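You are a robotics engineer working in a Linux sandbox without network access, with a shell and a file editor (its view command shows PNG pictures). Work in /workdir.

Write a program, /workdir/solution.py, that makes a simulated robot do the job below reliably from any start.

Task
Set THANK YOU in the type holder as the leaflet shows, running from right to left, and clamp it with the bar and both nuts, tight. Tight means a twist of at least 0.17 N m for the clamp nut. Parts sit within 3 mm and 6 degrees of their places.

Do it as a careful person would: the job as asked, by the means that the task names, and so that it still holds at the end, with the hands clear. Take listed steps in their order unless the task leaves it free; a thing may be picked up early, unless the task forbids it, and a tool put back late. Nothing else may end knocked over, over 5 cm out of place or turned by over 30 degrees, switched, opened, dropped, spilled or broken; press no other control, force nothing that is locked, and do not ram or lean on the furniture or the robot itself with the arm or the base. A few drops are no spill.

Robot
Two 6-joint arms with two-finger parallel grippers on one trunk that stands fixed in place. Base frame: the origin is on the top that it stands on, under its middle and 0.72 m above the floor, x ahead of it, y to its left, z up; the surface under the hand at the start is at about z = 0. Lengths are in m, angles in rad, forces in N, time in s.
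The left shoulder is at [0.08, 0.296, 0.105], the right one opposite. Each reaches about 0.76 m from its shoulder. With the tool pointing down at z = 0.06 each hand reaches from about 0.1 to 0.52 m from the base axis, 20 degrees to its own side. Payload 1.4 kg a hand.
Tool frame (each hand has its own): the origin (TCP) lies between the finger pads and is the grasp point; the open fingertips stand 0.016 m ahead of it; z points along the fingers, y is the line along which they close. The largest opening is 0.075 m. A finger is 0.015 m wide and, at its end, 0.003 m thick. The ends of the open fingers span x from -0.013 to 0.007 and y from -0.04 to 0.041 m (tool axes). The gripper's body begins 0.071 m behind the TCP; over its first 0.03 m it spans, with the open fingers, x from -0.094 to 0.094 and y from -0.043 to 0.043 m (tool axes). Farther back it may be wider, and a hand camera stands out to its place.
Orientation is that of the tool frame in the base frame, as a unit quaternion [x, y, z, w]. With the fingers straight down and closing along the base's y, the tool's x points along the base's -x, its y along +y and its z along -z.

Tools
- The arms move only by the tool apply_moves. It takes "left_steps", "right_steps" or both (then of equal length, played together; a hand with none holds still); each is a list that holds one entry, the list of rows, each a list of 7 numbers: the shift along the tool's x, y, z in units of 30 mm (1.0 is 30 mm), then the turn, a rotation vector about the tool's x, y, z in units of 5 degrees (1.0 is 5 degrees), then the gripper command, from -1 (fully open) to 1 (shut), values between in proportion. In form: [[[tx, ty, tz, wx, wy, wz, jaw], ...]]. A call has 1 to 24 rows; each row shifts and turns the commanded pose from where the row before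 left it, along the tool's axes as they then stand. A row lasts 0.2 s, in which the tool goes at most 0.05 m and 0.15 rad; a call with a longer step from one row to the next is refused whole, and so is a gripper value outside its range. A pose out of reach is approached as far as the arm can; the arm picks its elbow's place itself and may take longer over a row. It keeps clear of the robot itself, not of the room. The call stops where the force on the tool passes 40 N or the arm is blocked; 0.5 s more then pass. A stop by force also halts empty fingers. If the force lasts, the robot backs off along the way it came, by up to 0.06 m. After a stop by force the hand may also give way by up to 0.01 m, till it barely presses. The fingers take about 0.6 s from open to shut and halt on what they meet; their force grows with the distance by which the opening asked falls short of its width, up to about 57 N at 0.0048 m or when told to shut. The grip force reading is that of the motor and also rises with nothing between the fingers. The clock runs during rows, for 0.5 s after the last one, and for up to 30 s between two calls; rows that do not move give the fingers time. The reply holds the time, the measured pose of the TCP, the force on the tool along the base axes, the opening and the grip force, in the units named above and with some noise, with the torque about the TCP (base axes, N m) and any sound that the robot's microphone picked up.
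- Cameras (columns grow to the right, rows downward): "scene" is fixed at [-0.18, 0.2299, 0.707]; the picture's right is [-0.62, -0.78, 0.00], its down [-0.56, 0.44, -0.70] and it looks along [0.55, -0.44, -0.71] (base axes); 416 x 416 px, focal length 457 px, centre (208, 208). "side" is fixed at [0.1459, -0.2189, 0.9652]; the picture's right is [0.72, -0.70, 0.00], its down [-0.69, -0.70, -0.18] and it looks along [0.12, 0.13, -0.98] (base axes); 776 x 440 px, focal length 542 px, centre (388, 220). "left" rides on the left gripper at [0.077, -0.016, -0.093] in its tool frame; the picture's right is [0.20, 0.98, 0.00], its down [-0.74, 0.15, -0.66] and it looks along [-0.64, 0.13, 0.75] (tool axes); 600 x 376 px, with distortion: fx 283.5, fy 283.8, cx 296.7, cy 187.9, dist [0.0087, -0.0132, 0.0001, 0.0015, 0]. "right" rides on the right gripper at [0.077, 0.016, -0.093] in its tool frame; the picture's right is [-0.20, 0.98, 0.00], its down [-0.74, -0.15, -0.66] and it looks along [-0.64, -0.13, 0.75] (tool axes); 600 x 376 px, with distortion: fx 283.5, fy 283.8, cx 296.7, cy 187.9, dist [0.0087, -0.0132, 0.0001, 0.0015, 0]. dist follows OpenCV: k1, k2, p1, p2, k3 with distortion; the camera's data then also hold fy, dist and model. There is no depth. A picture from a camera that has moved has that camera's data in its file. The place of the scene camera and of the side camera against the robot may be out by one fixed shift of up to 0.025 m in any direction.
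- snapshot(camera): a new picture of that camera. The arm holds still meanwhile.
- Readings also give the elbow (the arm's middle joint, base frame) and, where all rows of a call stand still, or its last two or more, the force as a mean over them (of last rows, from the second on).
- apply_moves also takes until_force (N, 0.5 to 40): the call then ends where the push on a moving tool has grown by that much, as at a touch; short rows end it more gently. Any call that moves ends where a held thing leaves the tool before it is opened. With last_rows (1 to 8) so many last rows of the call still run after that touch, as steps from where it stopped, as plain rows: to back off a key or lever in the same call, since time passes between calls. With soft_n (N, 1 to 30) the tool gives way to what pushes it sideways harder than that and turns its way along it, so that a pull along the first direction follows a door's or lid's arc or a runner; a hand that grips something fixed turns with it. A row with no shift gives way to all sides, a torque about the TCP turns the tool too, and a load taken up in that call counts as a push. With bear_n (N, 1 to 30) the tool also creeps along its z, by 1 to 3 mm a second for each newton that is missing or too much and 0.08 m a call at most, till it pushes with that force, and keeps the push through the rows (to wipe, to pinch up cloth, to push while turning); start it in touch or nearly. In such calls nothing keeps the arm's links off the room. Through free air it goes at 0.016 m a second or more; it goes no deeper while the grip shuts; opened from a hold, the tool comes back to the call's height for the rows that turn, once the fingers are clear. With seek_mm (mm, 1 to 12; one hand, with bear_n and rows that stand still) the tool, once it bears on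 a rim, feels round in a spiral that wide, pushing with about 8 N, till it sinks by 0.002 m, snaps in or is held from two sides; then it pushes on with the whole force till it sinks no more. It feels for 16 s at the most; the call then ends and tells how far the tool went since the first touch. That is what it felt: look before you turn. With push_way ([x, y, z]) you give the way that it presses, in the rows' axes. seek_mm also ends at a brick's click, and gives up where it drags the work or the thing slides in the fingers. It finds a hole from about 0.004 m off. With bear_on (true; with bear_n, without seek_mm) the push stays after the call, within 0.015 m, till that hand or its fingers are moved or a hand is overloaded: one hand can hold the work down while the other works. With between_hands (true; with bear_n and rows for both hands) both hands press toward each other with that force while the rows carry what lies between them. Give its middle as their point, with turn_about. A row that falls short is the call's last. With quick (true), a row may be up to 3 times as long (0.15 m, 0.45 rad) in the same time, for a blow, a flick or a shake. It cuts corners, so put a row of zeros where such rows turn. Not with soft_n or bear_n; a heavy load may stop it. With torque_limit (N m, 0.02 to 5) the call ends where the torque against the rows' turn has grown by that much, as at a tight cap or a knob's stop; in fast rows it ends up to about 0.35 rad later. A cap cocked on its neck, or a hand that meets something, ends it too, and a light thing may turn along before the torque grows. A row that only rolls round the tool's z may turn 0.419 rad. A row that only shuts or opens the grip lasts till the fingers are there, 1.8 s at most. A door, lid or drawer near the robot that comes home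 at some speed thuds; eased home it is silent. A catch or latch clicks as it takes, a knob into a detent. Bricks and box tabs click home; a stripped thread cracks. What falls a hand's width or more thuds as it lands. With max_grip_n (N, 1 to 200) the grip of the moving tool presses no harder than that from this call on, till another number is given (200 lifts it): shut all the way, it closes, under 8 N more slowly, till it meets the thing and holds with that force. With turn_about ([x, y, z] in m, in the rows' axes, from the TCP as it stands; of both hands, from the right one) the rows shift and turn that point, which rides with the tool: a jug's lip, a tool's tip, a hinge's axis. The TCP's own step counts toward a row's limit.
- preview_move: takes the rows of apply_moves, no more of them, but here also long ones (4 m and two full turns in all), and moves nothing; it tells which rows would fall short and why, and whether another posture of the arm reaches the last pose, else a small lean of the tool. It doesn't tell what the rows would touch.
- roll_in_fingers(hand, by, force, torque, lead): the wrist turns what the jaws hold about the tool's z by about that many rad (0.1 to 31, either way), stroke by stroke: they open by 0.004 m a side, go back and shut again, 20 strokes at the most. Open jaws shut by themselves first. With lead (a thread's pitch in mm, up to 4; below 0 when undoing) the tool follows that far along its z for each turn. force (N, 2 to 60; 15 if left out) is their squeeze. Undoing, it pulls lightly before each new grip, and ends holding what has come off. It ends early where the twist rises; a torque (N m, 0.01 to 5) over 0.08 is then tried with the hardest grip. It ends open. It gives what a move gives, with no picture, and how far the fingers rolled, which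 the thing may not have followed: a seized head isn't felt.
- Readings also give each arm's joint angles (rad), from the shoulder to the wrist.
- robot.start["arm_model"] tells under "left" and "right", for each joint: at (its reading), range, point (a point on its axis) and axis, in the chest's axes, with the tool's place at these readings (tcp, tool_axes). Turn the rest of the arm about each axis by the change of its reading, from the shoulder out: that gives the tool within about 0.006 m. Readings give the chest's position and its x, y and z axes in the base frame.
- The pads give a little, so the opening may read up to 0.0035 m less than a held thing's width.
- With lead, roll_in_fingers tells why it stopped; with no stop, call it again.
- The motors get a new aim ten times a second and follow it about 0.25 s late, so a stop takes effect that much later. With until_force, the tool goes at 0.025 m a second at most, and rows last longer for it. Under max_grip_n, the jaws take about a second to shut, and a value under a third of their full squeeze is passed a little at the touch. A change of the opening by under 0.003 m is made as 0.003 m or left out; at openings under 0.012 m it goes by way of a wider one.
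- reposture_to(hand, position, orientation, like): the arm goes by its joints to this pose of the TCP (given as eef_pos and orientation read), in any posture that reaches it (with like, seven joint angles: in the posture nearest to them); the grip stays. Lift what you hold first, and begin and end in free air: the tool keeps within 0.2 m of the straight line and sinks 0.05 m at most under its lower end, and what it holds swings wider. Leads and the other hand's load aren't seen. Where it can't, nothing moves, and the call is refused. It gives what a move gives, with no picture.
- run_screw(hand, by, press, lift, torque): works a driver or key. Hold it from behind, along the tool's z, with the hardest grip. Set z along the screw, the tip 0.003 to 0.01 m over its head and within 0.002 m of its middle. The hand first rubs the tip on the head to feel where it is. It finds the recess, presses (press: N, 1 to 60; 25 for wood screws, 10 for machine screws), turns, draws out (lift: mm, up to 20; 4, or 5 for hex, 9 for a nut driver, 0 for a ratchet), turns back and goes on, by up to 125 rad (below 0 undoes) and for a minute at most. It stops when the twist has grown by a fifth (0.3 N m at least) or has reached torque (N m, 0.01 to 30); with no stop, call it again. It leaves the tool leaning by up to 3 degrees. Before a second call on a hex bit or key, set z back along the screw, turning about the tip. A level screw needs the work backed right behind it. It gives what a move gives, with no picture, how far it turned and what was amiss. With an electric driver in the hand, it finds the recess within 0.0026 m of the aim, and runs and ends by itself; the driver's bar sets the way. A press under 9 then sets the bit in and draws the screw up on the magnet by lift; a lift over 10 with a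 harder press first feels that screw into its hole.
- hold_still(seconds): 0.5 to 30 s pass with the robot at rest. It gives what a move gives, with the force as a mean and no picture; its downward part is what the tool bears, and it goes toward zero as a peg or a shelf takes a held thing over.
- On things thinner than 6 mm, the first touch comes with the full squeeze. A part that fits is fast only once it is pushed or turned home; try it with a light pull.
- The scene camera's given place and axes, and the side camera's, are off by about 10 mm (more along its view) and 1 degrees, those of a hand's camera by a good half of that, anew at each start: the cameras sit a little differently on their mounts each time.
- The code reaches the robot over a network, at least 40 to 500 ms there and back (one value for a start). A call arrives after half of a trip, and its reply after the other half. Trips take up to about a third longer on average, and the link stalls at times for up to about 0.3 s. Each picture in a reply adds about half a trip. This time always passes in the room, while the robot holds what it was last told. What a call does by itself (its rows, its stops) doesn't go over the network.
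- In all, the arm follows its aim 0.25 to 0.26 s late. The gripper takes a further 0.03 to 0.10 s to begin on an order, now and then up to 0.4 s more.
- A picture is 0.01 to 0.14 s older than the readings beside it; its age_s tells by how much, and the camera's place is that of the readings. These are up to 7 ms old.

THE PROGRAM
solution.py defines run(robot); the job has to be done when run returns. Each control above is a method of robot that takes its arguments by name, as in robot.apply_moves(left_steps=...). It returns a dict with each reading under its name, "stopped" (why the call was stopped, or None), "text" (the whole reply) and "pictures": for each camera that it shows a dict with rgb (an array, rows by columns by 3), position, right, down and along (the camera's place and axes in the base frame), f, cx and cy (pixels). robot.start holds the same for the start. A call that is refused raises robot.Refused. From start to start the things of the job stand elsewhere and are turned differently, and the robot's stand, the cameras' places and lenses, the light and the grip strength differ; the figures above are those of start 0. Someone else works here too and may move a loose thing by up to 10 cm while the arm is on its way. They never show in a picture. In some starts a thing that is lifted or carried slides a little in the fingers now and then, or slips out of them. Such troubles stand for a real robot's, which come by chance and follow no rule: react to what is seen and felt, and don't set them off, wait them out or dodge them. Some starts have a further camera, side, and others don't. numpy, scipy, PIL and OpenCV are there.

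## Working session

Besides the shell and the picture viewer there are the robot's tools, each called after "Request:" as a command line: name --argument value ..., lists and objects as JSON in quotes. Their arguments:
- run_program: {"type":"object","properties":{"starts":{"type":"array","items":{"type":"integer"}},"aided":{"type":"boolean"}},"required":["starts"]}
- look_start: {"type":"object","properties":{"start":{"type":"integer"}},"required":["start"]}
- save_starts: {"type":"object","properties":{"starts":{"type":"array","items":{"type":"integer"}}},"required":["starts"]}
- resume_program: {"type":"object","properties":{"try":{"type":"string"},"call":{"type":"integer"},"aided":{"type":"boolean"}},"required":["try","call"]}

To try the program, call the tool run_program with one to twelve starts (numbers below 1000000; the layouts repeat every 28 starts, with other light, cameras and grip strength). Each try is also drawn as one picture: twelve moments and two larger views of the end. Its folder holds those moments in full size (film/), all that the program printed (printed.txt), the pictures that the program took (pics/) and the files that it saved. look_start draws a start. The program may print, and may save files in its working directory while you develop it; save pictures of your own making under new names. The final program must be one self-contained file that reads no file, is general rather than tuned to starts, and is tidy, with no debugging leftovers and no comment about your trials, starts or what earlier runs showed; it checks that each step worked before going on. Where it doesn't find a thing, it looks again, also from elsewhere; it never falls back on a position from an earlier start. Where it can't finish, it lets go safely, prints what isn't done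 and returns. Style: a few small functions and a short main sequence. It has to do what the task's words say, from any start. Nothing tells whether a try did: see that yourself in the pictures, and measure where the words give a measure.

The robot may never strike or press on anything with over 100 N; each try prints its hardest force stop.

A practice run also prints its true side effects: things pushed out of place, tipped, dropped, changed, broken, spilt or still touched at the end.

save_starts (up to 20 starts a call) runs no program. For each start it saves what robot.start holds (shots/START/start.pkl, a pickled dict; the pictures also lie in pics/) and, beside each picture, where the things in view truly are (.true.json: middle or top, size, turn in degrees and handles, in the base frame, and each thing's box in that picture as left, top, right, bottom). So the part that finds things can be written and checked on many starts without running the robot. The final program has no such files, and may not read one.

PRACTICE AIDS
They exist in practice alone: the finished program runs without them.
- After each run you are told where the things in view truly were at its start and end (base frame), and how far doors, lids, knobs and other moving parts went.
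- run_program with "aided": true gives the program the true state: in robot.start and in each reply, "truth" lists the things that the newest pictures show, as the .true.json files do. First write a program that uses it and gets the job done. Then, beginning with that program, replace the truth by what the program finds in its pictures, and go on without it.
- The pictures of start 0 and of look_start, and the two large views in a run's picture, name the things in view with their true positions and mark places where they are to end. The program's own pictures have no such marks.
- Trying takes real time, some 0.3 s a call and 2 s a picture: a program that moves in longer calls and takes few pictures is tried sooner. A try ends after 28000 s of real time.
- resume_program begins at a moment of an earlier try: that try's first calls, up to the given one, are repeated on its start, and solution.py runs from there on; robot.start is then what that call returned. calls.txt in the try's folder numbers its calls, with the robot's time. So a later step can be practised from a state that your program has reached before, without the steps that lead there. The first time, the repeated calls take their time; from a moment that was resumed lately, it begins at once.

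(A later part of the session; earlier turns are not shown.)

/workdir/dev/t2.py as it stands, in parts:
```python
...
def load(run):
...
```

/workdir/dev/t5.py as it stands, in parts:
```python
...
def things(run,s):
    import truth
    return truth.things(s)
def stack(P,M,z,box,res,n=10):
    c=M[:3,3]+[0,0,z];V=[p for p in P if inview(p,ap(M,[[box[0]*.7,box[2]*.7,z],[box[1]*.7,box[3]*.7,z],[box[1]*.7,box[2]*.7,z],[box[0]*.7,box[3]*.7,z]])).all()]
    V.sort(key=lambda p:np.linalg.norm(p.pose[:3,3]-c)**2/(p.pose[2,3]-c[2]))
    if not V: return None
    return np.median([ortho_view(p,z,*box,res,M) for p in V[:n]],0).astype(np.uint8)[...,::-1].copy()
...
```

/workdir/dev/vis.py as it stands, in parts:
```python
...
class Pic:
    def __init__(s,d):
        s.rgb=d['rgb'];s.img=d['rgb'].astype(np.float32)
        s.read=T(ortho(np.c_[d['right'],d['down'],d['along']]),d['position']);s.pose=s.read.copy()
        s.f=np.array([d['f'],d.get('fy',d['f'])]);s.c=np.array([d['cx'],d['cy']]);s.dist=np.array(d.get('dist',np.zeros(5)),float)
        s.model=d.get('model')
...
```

```bash
cd /workdir
mkdir -p src; cat > src/a_geometry.py <<'E'
"""Set THANK YOU in the type holder and clamp it with the bar and both nuts.

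All poses are 4x4 matrices in the holder's frame: the origin lies on the table under the
holder's middle, x runs to the right along the slot, y away from the robot, z up. The hand
camera is located against the mat and the holder in every picture, which also calibrates
the arm; parts are found by fitting their edges.
"""
import itertools

import cv2
import numpy as np
from scipy.spatial import ConvexHull
from scipy.spatial.transform import Rotation

MM = 0.001
DEG = np.pi / 180
EX, EY, EZ = np.eye(3)


class Trouble(Exception):
    """A step did not work out."""


# ---------------------------------------------------------------- poses and solids

def unit(v):
    return v / (np.linalg.norm(v, axis=-1, keepdims=True) + 1e-12)


def frame(turn=(0, 0, 0), place=(0, 0, 0)):
    """Poses from rotation vectors and positions."""
    turn, place = np.broadcast_arrays(np.asarray(turn, float), np.asarray(place, float))
    pose = np.zeros(turn.shape[:-1] + (4, 4))
    pose[..., :3, :3] = Rotation.from_rotvec(np.array(turn).reshape(-1, 3)).as_matrix().reshape(turn.shape + (3,))
    pose[..., :3, 3], pose[..., 3, 3] = place, 1
    return pose


def from_axes(x, z, place=(0, 0, 0)):
    """Poses with the given z axis and the x axis nearest to the given one."""
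    x, z, place = np.broadcast_arrays(np.asarray(x, float), unit(np.asarray(z, float)), place)
    y = unit(np.cross(z, x))
    pose = frame(place=place)
    pose[..., :3, :3] = np.stack([np.cross(y, z), y, z], -1)
    return pose


def inv(pose):
    return np.linalg.inv(pose)


def carry(pose, points):
    return np.asarray(points) @ pose[..., :3, :3].swapaxes(-1, -2) + pose[..., None, :3, 3]


def gap(a, b):
    """Shift and rotation vector that lead from pose b to pose a."""
    turn = a[..., :3, :3] @ b[..., :3, :3].swapaxes(-1, -2)
    turn = Rotation.from_matrix(turn.reshape(-1, 3, 3)).as_rotvec().reshape(turn.shape[:-1])
    return np.concatenate([a[..., :3, 3] - b[..., :3, 3], turn], -1)


def nudge(pose, step):
    """The inverse of gap: shift a pose and turn it about its own origin."""
    moved = frame(step[..., 3:]) @ pose
    moved[..., :3, 3] = pose[..., :3, 3] + step[..., :3]
    return moved


def shifted(pose, shift):
    return frame(place=shift) @ pose


def heading(angle):
    return np.stack([np.cos(angle), np.sin(angle), np.zeros_like(angle)], -1)


def grid(*axes):
    return np.stack(np.meshgrid(*axes, indexing='ij'), -1).reshape(-1, len(axes)).astype(float)


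def outline(x, y, z):
    """The closed, counter-clockwise corner list of a level rectangle."""
    return np.array([[x[i], y[j], z] for i, j in ((0, 0), (1, 0), (1, 1), (0, 1), (0, 0))], float)


def along(lines, step):
    """Evenly spaced points and their directions on polylines, as an (n, 2, 3) array."""
    samples = []
    for line in lines:
        for a, b in itertools.pairwise(np.asarray(line, float)):
            n = max(1, round(np.linalg.norm(b - a) / step))
            samples += [(a + (b - a) * (k + .5) / n, unit(b - a)) for k in range(n)]
    return np.array(samples)


class Solid:
    """A convex body."""

    def __init__(self, corners):
        self.corners = np.asarray(corners, float)
        planes = np.unique(ConvexHull(self.corners).equations.round(6) + 0., axis=0)
        self.normals, self.offsets = planes[:, :3], planes[:, 3]

    def moved(self, pose):
        return Solid(carry(pose, self.corners))

    def distance(self, points):
        """A lower bound of the distance, negative inside."""
        return (points @ self.normals.T + self.offsets).max(-1)

    def hides(self, points, eye, grow):
        """Whether the body, grown by a margin, stands between the points and the eye."""
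        near = points @ self.normals.T + self.offsets - grow
        far = (eye @ self.normals.T + self.offsets - grow)[..., None, :]
        cross = near / np.where(near == far, 1e-12, near - far)
        return np.where(near > 0, np.where(far < near, cross, 2), 0).max(-1) < np.where(far > 0, np.where(near > 0, 0, cross), 1).min(-1)


def box(x, y, z):
    return Solid(grid(x, y, z))


# ---------------------------------------------------------------- the work place and the hand

MAT_X, MAT_Y, MAT_Z = (-.2692, .2694), (-.0797, .1692), .008
HOLDER_X, HOLDER_Y, HOLDER_Z = (-.1221, .1221), (-.0381, .0381), .030
SLOT_X, SLOT_Y = (-.0739, .0739), (-.01435, .0092)
HOLDER = box(HOLDER_X, HOLDER_Y, (MAT_Z, HOLDER_Z))
MAT_EDGES = along([outline(MAT_X, MAT_Y, MAT_Z)], .005)
HOLDER_EDGES = along([outline(HOLDER_X, HOLDER_Y, HOLDER_Z)[::-1]], .003)
SLOT_EDGES = along([outline(SLOT_X, SLOT_Y, HOLDER_Z)], .002)
MAT_LINES = along([[(x, -.075, MAT_Z), (x, .165, MAT_Z)] for x in .0195 + .0254 * np.arange(-11, 10)] +
                  [[(-.265, y, MAT_Z), (.265, y, MAT_Z)] for y in .0075 + .0254 * np.arange(-3, 7)], .008)

OPEN = .075
TIP, FRONT = .016, .0065
FINGER_OUTER = MM * np.array([(6.5, 3.22, 15), (6.5, 5.18, 4), (6.5, 6.96, -6), (6.5, 9.59, -15),
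                              (6.5, 15.85, -30), (6.5, 20.83, -42)])
FINGER_INNER = MM * np.array([(6.5, 0, 16), (-4.7, 0, 16), (-23.73, .47, -5), (-43.55, 1.55, -30)])
FINGER = [MM * np.array(part) for part in (
    [(6.5, 0, 16), (-4.7, 0, 16), (6.5, 3, 16), (-4.7, 3, 16), (6.5, 1, -10), (6.5, 7.7, -10), (-27.7, .7, -10), (-27.7, 7.7, -10)],
    [(6.5, 1, -10), (6.5, 7.7, -10), (-27.7, .7, -10), (-27.7, 7.7, -10), (6.5, 3, -48), (6.5, 24.5, -48), (-62, 3, -48), (-62, 24.5, -48)],
    [(6.5, 3, -48), (6.5, 25.5, -48), (-94, 3, -52), (-94, 25.5, -52), (6.5, 3, -71), (6.5, 25.5, -71), (-94, 3, -71), (-94, 25.5, -71)])]
PALM = box((-.094, .016), (-.065, .065), (-.105, -.0635))


def both_fingers(points, width):
    return [points * [1, side, 1] + [0, side * width / 2, 0] for side in (1, -1)]


def hand_solids(width):
    return [Solid(corners) for part in FINGER for corners in both_fingers(part, width)] + [PALM]
E
cat > src/b_view.py <<'E'


# ---------------------------------------------------------------- pictures and edge fitting

def blur(image, sigma):
    return cv2.GaussianBlur(image, (0, 0), sigma)


def slopes(image):
    return cv2.Sobel(image, -1, 1, 0, scale=1 / 8), cv2.Sobel(image, -1, 0, 1, scale=1 / 8)


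def doubled(normal):
    """Directions with their angle doubled, so that opposite ones agree."""
    x, y = normal[..., 0], normal[..., 1]
    return np.stack([x * x - y * y, 2 * x * y], -1)


class View:
    """A picture with its camera's pose and the hand that stands in front of it."""

    def __init__(self, picture, width=OPEN):
        self.rgb = np.asarray(picture['rgb'])
        self.size = np.array(self.rgb.shape[1::-1])
        self.focal = np.array([picture['f'], picture.get('fy', picture['f'])])
        self.centre = np.array([picture['cx'], picture['cy']]) - .5
        self.dist = np.array(picture.get('dist', np.zeros(5)), float)
        self.read = self.pose = from_axes(picture['right'], picture['along'], picture['position'])
        self.width, self.mount, self.fields = width, None, {}

    @property
    def eye(self):
        return self.pose[:3, 3]

    @property
    def tool(self):
        return self.pose @ inv(self.mount)

    def project(self, points):
        local = (points - self.eye) @ self.pose[:3, :3]
        flat = np.clip(local[..., :2] / np.maximum(local[..., 2:], 1e-3), -3, 3)
        x, y = flat[..., 0], flat[..., 1]
        r = np.minimum(x * x + y * y, 2.2)
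        k1, k2, p1, p2, k3 = self.dist
        gain = 1 + r * (k1 + r * (k2 + r * k3))
        bent = [x * gain + 2 * p1 * x * y + p2 * (r + 2 * x * x), y * gain + p1 * (r + 2 * y * y) + 2 * p2 * x * y]
        return np.stack(bent, -1) * self.focal + self.centre

    def inside(self, pixels, border=3):
        return ((pixels > border) & (pixels < self.size - 1 - border)).all(-1)

    def sample(self, image, pixels):
        """Read an image of any scale at pixel positions."""
        at = ((pixels + .5) * (image.shape[1] / self.size[0]) - .5).astype(np.float32).reshape(-1, 2)
        rows = np.resize(at, (len(at) // 1024 + 1, 1024, 2))
        values = cv2.remap(image, rows, None, cv2.INTER_LINEAR).reshape((-1,) + image.shape[2:])
        return values[:len(at)].reshape(pixels.shape[:-1] + image.shape[2:])

    def field(self, name):
        if name not in self.fields:
            self.fields[name] = getattr(self, name)().astype(np.float32)
        return self.fields[name]

    def free(self):
        """1 where the room is seen, 0 on the hand and at the picture's border."""
        mask = np.ones(self.rgb.shape[:2], np.uint8)
        if self.mount is not None:
            for solid in hand_solids(self.width):
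                pixels = self.project(carry(self.tool, solid.corners)).round().astype(np.int32)
                cv2.fillConvexPoly(mask, cv2.convexHull(pixels), 0)
        return cv2.erode(mask, np.ones((7, 7)), borderValue=0)

    def greenness(self):
        red, green, _ = cv2.split(blur(self.rgb.astype(np.float32), 1))
        return (green - red) / (green + red + 20)

    def borders(self):
        """The slope of the greenness: the outlines of the mat and of what lies on it."""
        return np.dstack(slopes(self.field('greenness'))) * self.field('free')[..., None] / .025

    def lines(self):
        """Thin bright lines, by strength and doubled direction."""
        gx, gy = slopes(np.log(blur(self.rgb.astype(np.float32).mean(2), .8) + 15))
        (xx, xy), (_, yy) = slopes(gx), slopes(gy)
        return np.dstack([yy - xx, -2 * xy]) / .008

    def edges(self):
        """Colour edges at twice the resolution, by strength and doubled direction."""
        image = cv2.resize(blur(self.rgb.astype(np.float32), .6), None, fx=2, fy=2, interpolation=cv2.INTER_CUBIC)
        gx, gy = slopes(image)
        field = blur(np.dstack([(gx * gx - gy * gy).sum(2), 2 * (gx * gy).sum(2)]), .8)
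        field /= np.sqrt(np.linalg.norm(field, axis=2, keepdims=True)) + 1e-6
        return field / (.03 * cv2.resize(blur(self.rgb.astype(np.float32).mean(2), 5) + 40, None, fx=2, fy=2))[..., None]

    def rough(self):
        """Edges of capped strength, blurred for a search."""
        field = self.field('edges')
        return cv2.resize(blur(field / np.maximum(1, np.linalg.norm(field, axis=2, keepdims=True)), 2), tuple(self.size))

    def sees(self, points, solids=()):
        """Whether points are in the picture and hidden neither by the hand nor by the solids."""
        seen = self.inside(self.project(points))
        for solid in solids:
            seen[seen] = ~solid.hides(points[seen], self.eye, -.2 * MM)
        if self.mount is not None:
            doubt = seen & (self.sample(self.field('free'), self.project(points)) < .5)
            local, hidden = carry(inv(self.tool), points[doubt]), False
            for solid in hand_solids(self.width):
                hidden = hidden | solid.hides(local, self.mount[:3, 3], .5 * MM)
            seen[doubt] = ~hidden
        return seen

    def normals(self, points, directions):
        """Pixels of edge points, the edges' normals there, and their length in pixels per metre."""
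        pixels = self.project(points)
        run = (self.project(points + 1e-4 * directions) - pixels) / 1e-4
        return pixels, unit(run[..., ::-1] * [-1, 1]), np.linalg.norm(run, axis=-1)

    def hits(self, name, points, directions, reach):
        """Where a field peaks across model edges.

        Gives each point's pixels per metre of shift along the three axes, and the offsets and
        strengths of the peaks on its normal.
        """
        pixels, normal, _ = self.normals(points, directions)
        step = .5 if reach < 5 else 1
        offsets = np.arange(-reach - step, reach + 1.5 * step, step)
        values = self.sample(self.field(name), pixels[..., None, :] + offsets[:, None] * normal[..., None, :])
        values = np.einsum('...sk,...k->...s', values, (normal if name == 'borders' else doubled(normal)).astype(np.float32))
        a, b, c = values[..., :-2], values[..., 1:-1], values[..., 2:]
        strength = np.where((b > a) & (b >= c) & (b > .2), np.minimum(b, 1 + .1 * b), 0)
        place = offsets[1:-1] + step * .5 * (a - c) / np.minimum(a - 2 * b + c, -1e-6)
        best = np.argsort(-strength, -1)[..., :3 if reach < 10 else 8]
        lever = [((self.project(points + 1e-5 * axis) - pixels) * normal).sum(-1) / 1e-5 for axis in np.eye(3)]
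        return np.stack(lever, -1), np.take_along_axis(place, best, -1), np.take_along_axis(strength, best, -1)


def twist_rows(lever, points, pivot):
    """How edge points move across their edges as their body shifts, and turns about a pivot."""
    return np.concatenate([lever, np.cross(points - pivot, lever)], -1)


def settle(rows, places, strengths, sigmas, stiffness, pull, weights=1.):
    """The step that best lays edge points on their peaks, with ever narrower matching.

    Gives the step, the information matrix and each point's support, from 0 to about 1.
    """
    step = np.zeros(rows.shape[:-2] + rows.shape[-1:])
    for sigma in sigmas:
        miss = places - rows @ step[..., None]
        share = strengths * np.exp(-.5 * (miss / sigma) ** 2)
        share *= np.asarray(weights)[..., None] / (share.sum(-1, keepdims=True) + .25) / sigma ** 2
        information = (rows.swapaxes(-1, -2) * share.sum(-1)[..., None, :]) @ rows + stiffness
        force = ((share * places).sum(-1)[..., None] * rows).sum(-2) + pull
        step = np.linalg.solve(information, force[..., None])[..., 0]
    miss = places - rows @ step[..., None]
    return step, information, (np.minimum(strengths, 1) * np.exp(-.5 * (miss / sigma) ** 2)).max(-1)


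def landmarks(view, reach):
    """The mat's and the holder's edges in a view: rows for the camera's pose, and the peaks."""
    kinds = [('borders', MAT_EDGES), ('borders', HOLDER_EDGES)] if reach > 10 else [
        ('borders', MAT_EDGES), ('edges', HOLDER_EDGES), ('edges', SLOT_EDGES), ('lines', MAT_LINES)]
    found = []
    for name, model in kinds:
        points, directions = model[view.sees(model[:, 0], [HOLDER])].swapaxes(0, 1)
        lever, places, strengths = view.hits(name, points, directions, reach)
        found.append((-twist_rows(lever, points, view.eye), places, strengths))
    return [np.concatenate(column) for column in zip(*found)]


def find_mat(pictures):
    """The holder's frame in the robot's, roughly, from the fixed cameras."""
    cells = grid(np.arange(-.3, .9, .01), np.arange(-.8, .8, .01), [MAT_Z])
    green = []
    for view in map(View, pictures):
        pixels = view.project(cells)
        green.append(np.clip(view.sample(view.field('greenness'), pixels) * 8, -.5, 1) * view.inside(pixels))
    green = np.mean(green, 0).reshape(120, 160).astype(np.float32)
    best = []
    for angle in np.arange(0, 360, 2) * DEG:
        x, y, _ = (grid(np.arange(-35, 36), np.arange(-35, 36), [0]) * .01 @ frame(angle * EZ)[:3, :3]).T
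        beyond = np.maximum(np.abs(x) - MAT_X[1], np.abs(y - np.mean(MAT_Y)) - np.ptp(MAT_Y) / 2)
        holder = (np.abs(x) < HOLDER_X[1]) & (np.abs(y) < HOLDER_Y[1])
        match = cv2.filter2D(green, -1, np.where(holder, -1., np.where(beyond < 0, 1., -1. * (beyond < .04))).reshape(71, 71))
        match = np.where(cells @ heading(angle + np.pi / 2) > 0, match.ravel(), -np.inf)
        best.append((match.max(), angle, cells[match.argmax()] * [1, 1, 0]))
    _, angle, place = max(best, key=lambda entry: entry[0])
    return frame(angle * EZ, place)


def find_mount(views, nominal):
    """The hand camera's true pose in the tool frame, from the open fingers in its pictures."""
    lines = [FINGER_OUTER[:3], FINGER_OUTER[3:], FINGER_INNER, MM * np.array([(6.5, .7, 16), (6.5, 2.2, 16)])]
    points, directions = along([side for line in lines for side in both_fingers(line, OPEN)], 1.5 * MM).swapaxes(0, 1)
    view = View(dict(views[0].picture))
    view.pose = nominal
    view.fields = {name: np.median([other.field(name) for other in views], 0) for name in ('edges', 'rough')}
    shifts = grid(*[np.arange(-24, 25, 1.5) * MM] * 3)
    wanted = doubled(view.normals(points, directions)[1])
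    score = [(view.sample(view.fields['rough'], view.project(points - part[:, None])) * wanted).sum((1, 2))
             for part in np.array_split(shifts, 16)]
    view.pose = shifted(nominal, shifts[np.concatenate(score).argmax()])
    stiffness = np.diag(np.repeat([.02, .003], 3) ** -2)
    for reach in (4, 3, 2):
        lever, places, strengths = view.hits('edges', points, directions, reach)
        step, _, support = settle(-twist_rows(lever, points, view.eye), places, strengths,
                                  np.geomspace(reach / 2, .5, 5), stiffness, stiffness @ gap(nominal, view.pose))
        view.pose = nudge(view.pose, step)
    if support.mean() < .5:
        raise Trouble('the fingers are not recognised in the hand camera')
    return view.pose
E
sed -i "s/        self.rgb = np.asarray(picture\['rgb'\])/        self.picture, self.rgb = picture, np.asarray(picture['rgb'])/" src/b_view.py
cat > dev/build.py <<'E'
import sys,glob
src=''.join(open(f).read() for f in sorted(glob.glob('/workdir/src/*.py')))
open('/workdir/dev/main.py','w').write(src)
mode=sys.argv[1] if len(sys.argv)>1 else 'main'
if mode=='final': open('/workdir/solution.py','w').write(src)
elif mode!='none':
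    exp='' if mode=='main' else open(f'/workdir/dev/{mode}.py').read()
    wrap=open('/workdir/dev/wrap.py').read()
    open('/workdir/solution.py','w').write(src+'\n'+exp+'\n'+wrap)
print(len(src.splitlines()),'lines')
E
cat > dev/wrap.py <<'E'
import pickle as _pk, sys as _sys, time as _time, traceback as _tb
class _Logged:
    def __init__(s,robot):
        s._r=robot;s.start=robot.start;s.Refused=robot.Refused;s._f=open('log.pkl','wb');s.n=0;s._put('start',{},robot.start)
    def _put(s,name,kw,r):
        if isinstance(r,dict) and r.get('pictures') and name!='start':
            r=dict(r);r['pictures']={c:{k:v for k,v in p.items() if k!='rgb'} for c,p in r['pictures'].items()}
        _pk.dump((name,kw,r),s._f);s._f.flush()
    def __getattr__(s,name):
        def call(**kw):
            s.n+=1
            try: r=getattr(s._r,name)(**kw)
            except s.Refused as e:
                s._put(name,kw,str(e));raise
            s._put(name,kw,r);return r
        return call
_run=run
def run(robot):
    cv2.setNumThreads(1)
    lg=_Logged(robot);out=_sys.stdout;f=open('out.txt','w',buffering=1)
    class Tee:
        fresh=True
        def write(s,t):
            f.write((f'[{lg.n}] ' if s.fresh else '')+t);s.fresh=t.endswith('\n')
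        def flush(s): pass
    _sys.stdout=Tee();t=_time.time()
    np.set_printoptions(suppress=True,linewidth=200,precision=2)
    try: _run(lg)
    except Exception: f.write(_tb.format_exc());out.write(_tb.format_exc()[-600:])
    finally:
        _sys.stdout=out;f.close();print('real',round(_time.time()-t),'cpu',round(_time.process_time()),'|',open('out.txt').read().strip().split('\n')[-1][:200])
E
python3 dev/build.py none; cat > dev/t11.py <<'E'
import sys;sys.path.insert(0,'/workdir/dev')
from main import *
import pickle,truth,time
np.set_printoptions(suppress=True,precision=1)
o=[]
for s in truth.STARTS:
    d=pickle.load(open(f'/workdir/shots/{s}/start.pkl','rb'));H=[t for t in truth.things(s) if t['name']=='type holder'][0]
    W=frame(H['yaw']*DEG*EZ,[*H['centre'][:2],0]);t=time.time()
    e=gap(find_mat([d['pictures']['scene']]),W);e2=gap(find_mat([d['pictures'][c] for c in('scene','side')]),W)
    o.append(f"{s}:{np.linalg.norm(e[:2])*1000:.0f},{e[5]/DEG:.0f}/{np.linalg.norm(e2[:2])*1000:.0f},{e2[5]/DEG:.0f}")
print(' '.join(o),time.time()-t)
E
python3 dev/t11.py
```

```text
365 lines
0:9,1/7,3 1:11,1/11,-1 2:14,2/0,2 3:3,1/3,1 4:7,-1/3,-1 5:17,1/7,-1 6:12,1/10,3 7:9,1/16,1 8:25,-1/19,-1 9:21,1/11,-1 10:11,1/9,3 12:23,1/16,1 13:14,-1/14,1 14:23,-1/13,1 15:21,1/21,1 16:31,-1/21,1 17:16,1/16,1 18:21,1/11,-1 19:13,1/3,-1 20:11,1/11,1 21:11,1/3,1 22:20,-1/7,3 23:11,1/3,1 24:40,1/19,3 25:24,2/1,0 26:17,-1/17,-1 27:22,1/26,-1 28:3,1/7,-1 29:21,-1/13,1 39:19,1/3,-1 0.7092258930206299
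```

```bash
cd /workdir; ls -la . src dev runs tmp
```

```text
.:
total 44
drwxr-xr-x  9 agent agent 4096 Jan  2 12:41 .
drwxr-xr-x 22 root  root  4096 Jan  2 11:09 ..
drwxr-xr-x  3 agent agent 4096 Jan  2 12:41 dev
drwxr-xr-x  2 agent agent 4096 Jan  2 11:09 pics
drwxr-xr-x 11 agent agent 4096 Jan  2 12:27 runs
drwxr-xr-x 32 agent agent 4096 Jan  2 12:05 shots
-rw-r--r--  1 agent agent 1419 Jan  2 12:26 solution.py
drwxr-xr-x  2 agent agent 4096 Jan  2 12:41 src
drwxr-xr-x  3 agent agent 4096 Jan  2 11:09 start0
drwxr-xr-x  2 agent agent 4096 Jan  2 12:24 tmp

dev:
total 104
drwxr-xr-x 3 agent agent  4096 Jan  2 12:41 .
drwxr-xr-x 9 agent agent  4096 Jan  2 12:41 ..
drwxr-xr-x 2 agent agent  4096 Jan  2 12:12 __pycache__
-rw-r--r-- 1 agent agent   485 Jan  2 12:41 build.py
-rw-r--r-- 1 agent agent  2719 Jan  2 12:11 kin.py
-rw-r--r-- 1 agent agent 16968 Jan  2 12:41 main.py
-rw-r--r-- 1 agent agent   877 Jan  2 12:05 montage.py
-rw-r--r-- 1 agent agent   568 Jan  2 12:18 t1.py
-rw-r--r-- 1 agent agent  1852 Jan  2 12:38 t10.py
-rw-r--r-- 1 agent agent   616 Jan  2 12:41 t11.py
-rw-r--r-- 1 agent agent  3628 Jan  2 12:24 t2.py
-rw-r--r-- 1 agent agent  3963 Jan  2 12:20 t3.py
-rw-r--r-- 1 agent agent  1582 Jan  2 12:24 t4.py
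-rw-r--r-- 1 agent agent  1883 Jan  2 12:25 t5.py
-rw-r--r-- 1 agent agent  1606 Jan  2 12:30 t6.py
-rw-r--r-- 1 agent agent  2905 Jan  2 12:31 t7.py
-rw-r--r-- 1 agent agent  1268 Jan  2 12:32 t8.py
-rw-r--r-- 1 agent agent  4425 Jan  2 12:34 t9.py
-rw-r--r-- 1 agent agent  1244 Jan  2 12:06 truth.py
-rw-r--r-- 1 agent agent  3633 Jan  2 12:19 vis.py
-rw-r--r-- 1 agent agent  1414 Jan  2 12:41 wrap.py

runs:
total 44
drwxr-xr-x 11 agent agent 4096 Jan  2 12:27 .
drwxr-xr-x  9 agent agent 4096 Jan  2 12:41 ..
drwxr-xr-x  3 agent agent 4096 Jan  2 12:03 002_start1
drwxr-xr-x  4 agent agent 4096 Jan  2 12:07 004_start0
drwxr-xr-x  4 agent agent 4096 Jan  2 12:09 005_start0
drwxr-xr-x  4 agent agent 4096 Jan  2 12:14 006_start17
drwxr-xr-x  4 agent agent 4096 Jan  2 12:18 007_start0
drwxr-xr-x  4 agent agent 4096 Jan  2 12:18 007_start17
drwxr-xr-x  4 agent agent 4096 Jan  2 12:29 008_start2
drwxr-xr-x  4 agent agent 4096 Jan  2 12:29 008_start24
drwxr-xr-x  4 agent agent 4096 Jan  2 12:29 008_start7

src:
total 28
drwxr-xr-x 2 agent agent  4096 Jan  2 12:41 .
drwxr-xr-x 9 agent agent  4096 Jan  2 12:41 ..
-rw-r--r-- 1 agent agent  5962 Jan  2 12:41 a_geometry.py
-rw-r--r-- 1 agent agent 11006 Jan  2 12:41 b_view.py

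tmp:
total 7804
drwxr-xr-x 2 agent agent    4096 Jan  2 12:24 .
drwxr-xr-x 9 agent agent    4096 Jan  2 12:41 ..
-rw-r--r-- 1 agent agent  971503 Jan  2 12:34 a.png
-rw-r--r-- 1 agent agent  746653 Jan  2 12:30 b.png
-rw-r--r-- 1 agent agent  980539 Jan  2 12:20 m.png
-rw-r--r-- 1 agent agent 5211598 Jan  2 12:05 m1.png
-rw-r--r-- 1 agent agent   19357 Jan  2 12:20 poses0.pkl
-rw-r--r-- 1 agent agent   19501 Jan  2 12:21 poses1.pkl
-rw-r--r-- 1 agent agent   19535 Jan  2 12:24 poses2.pkl
```

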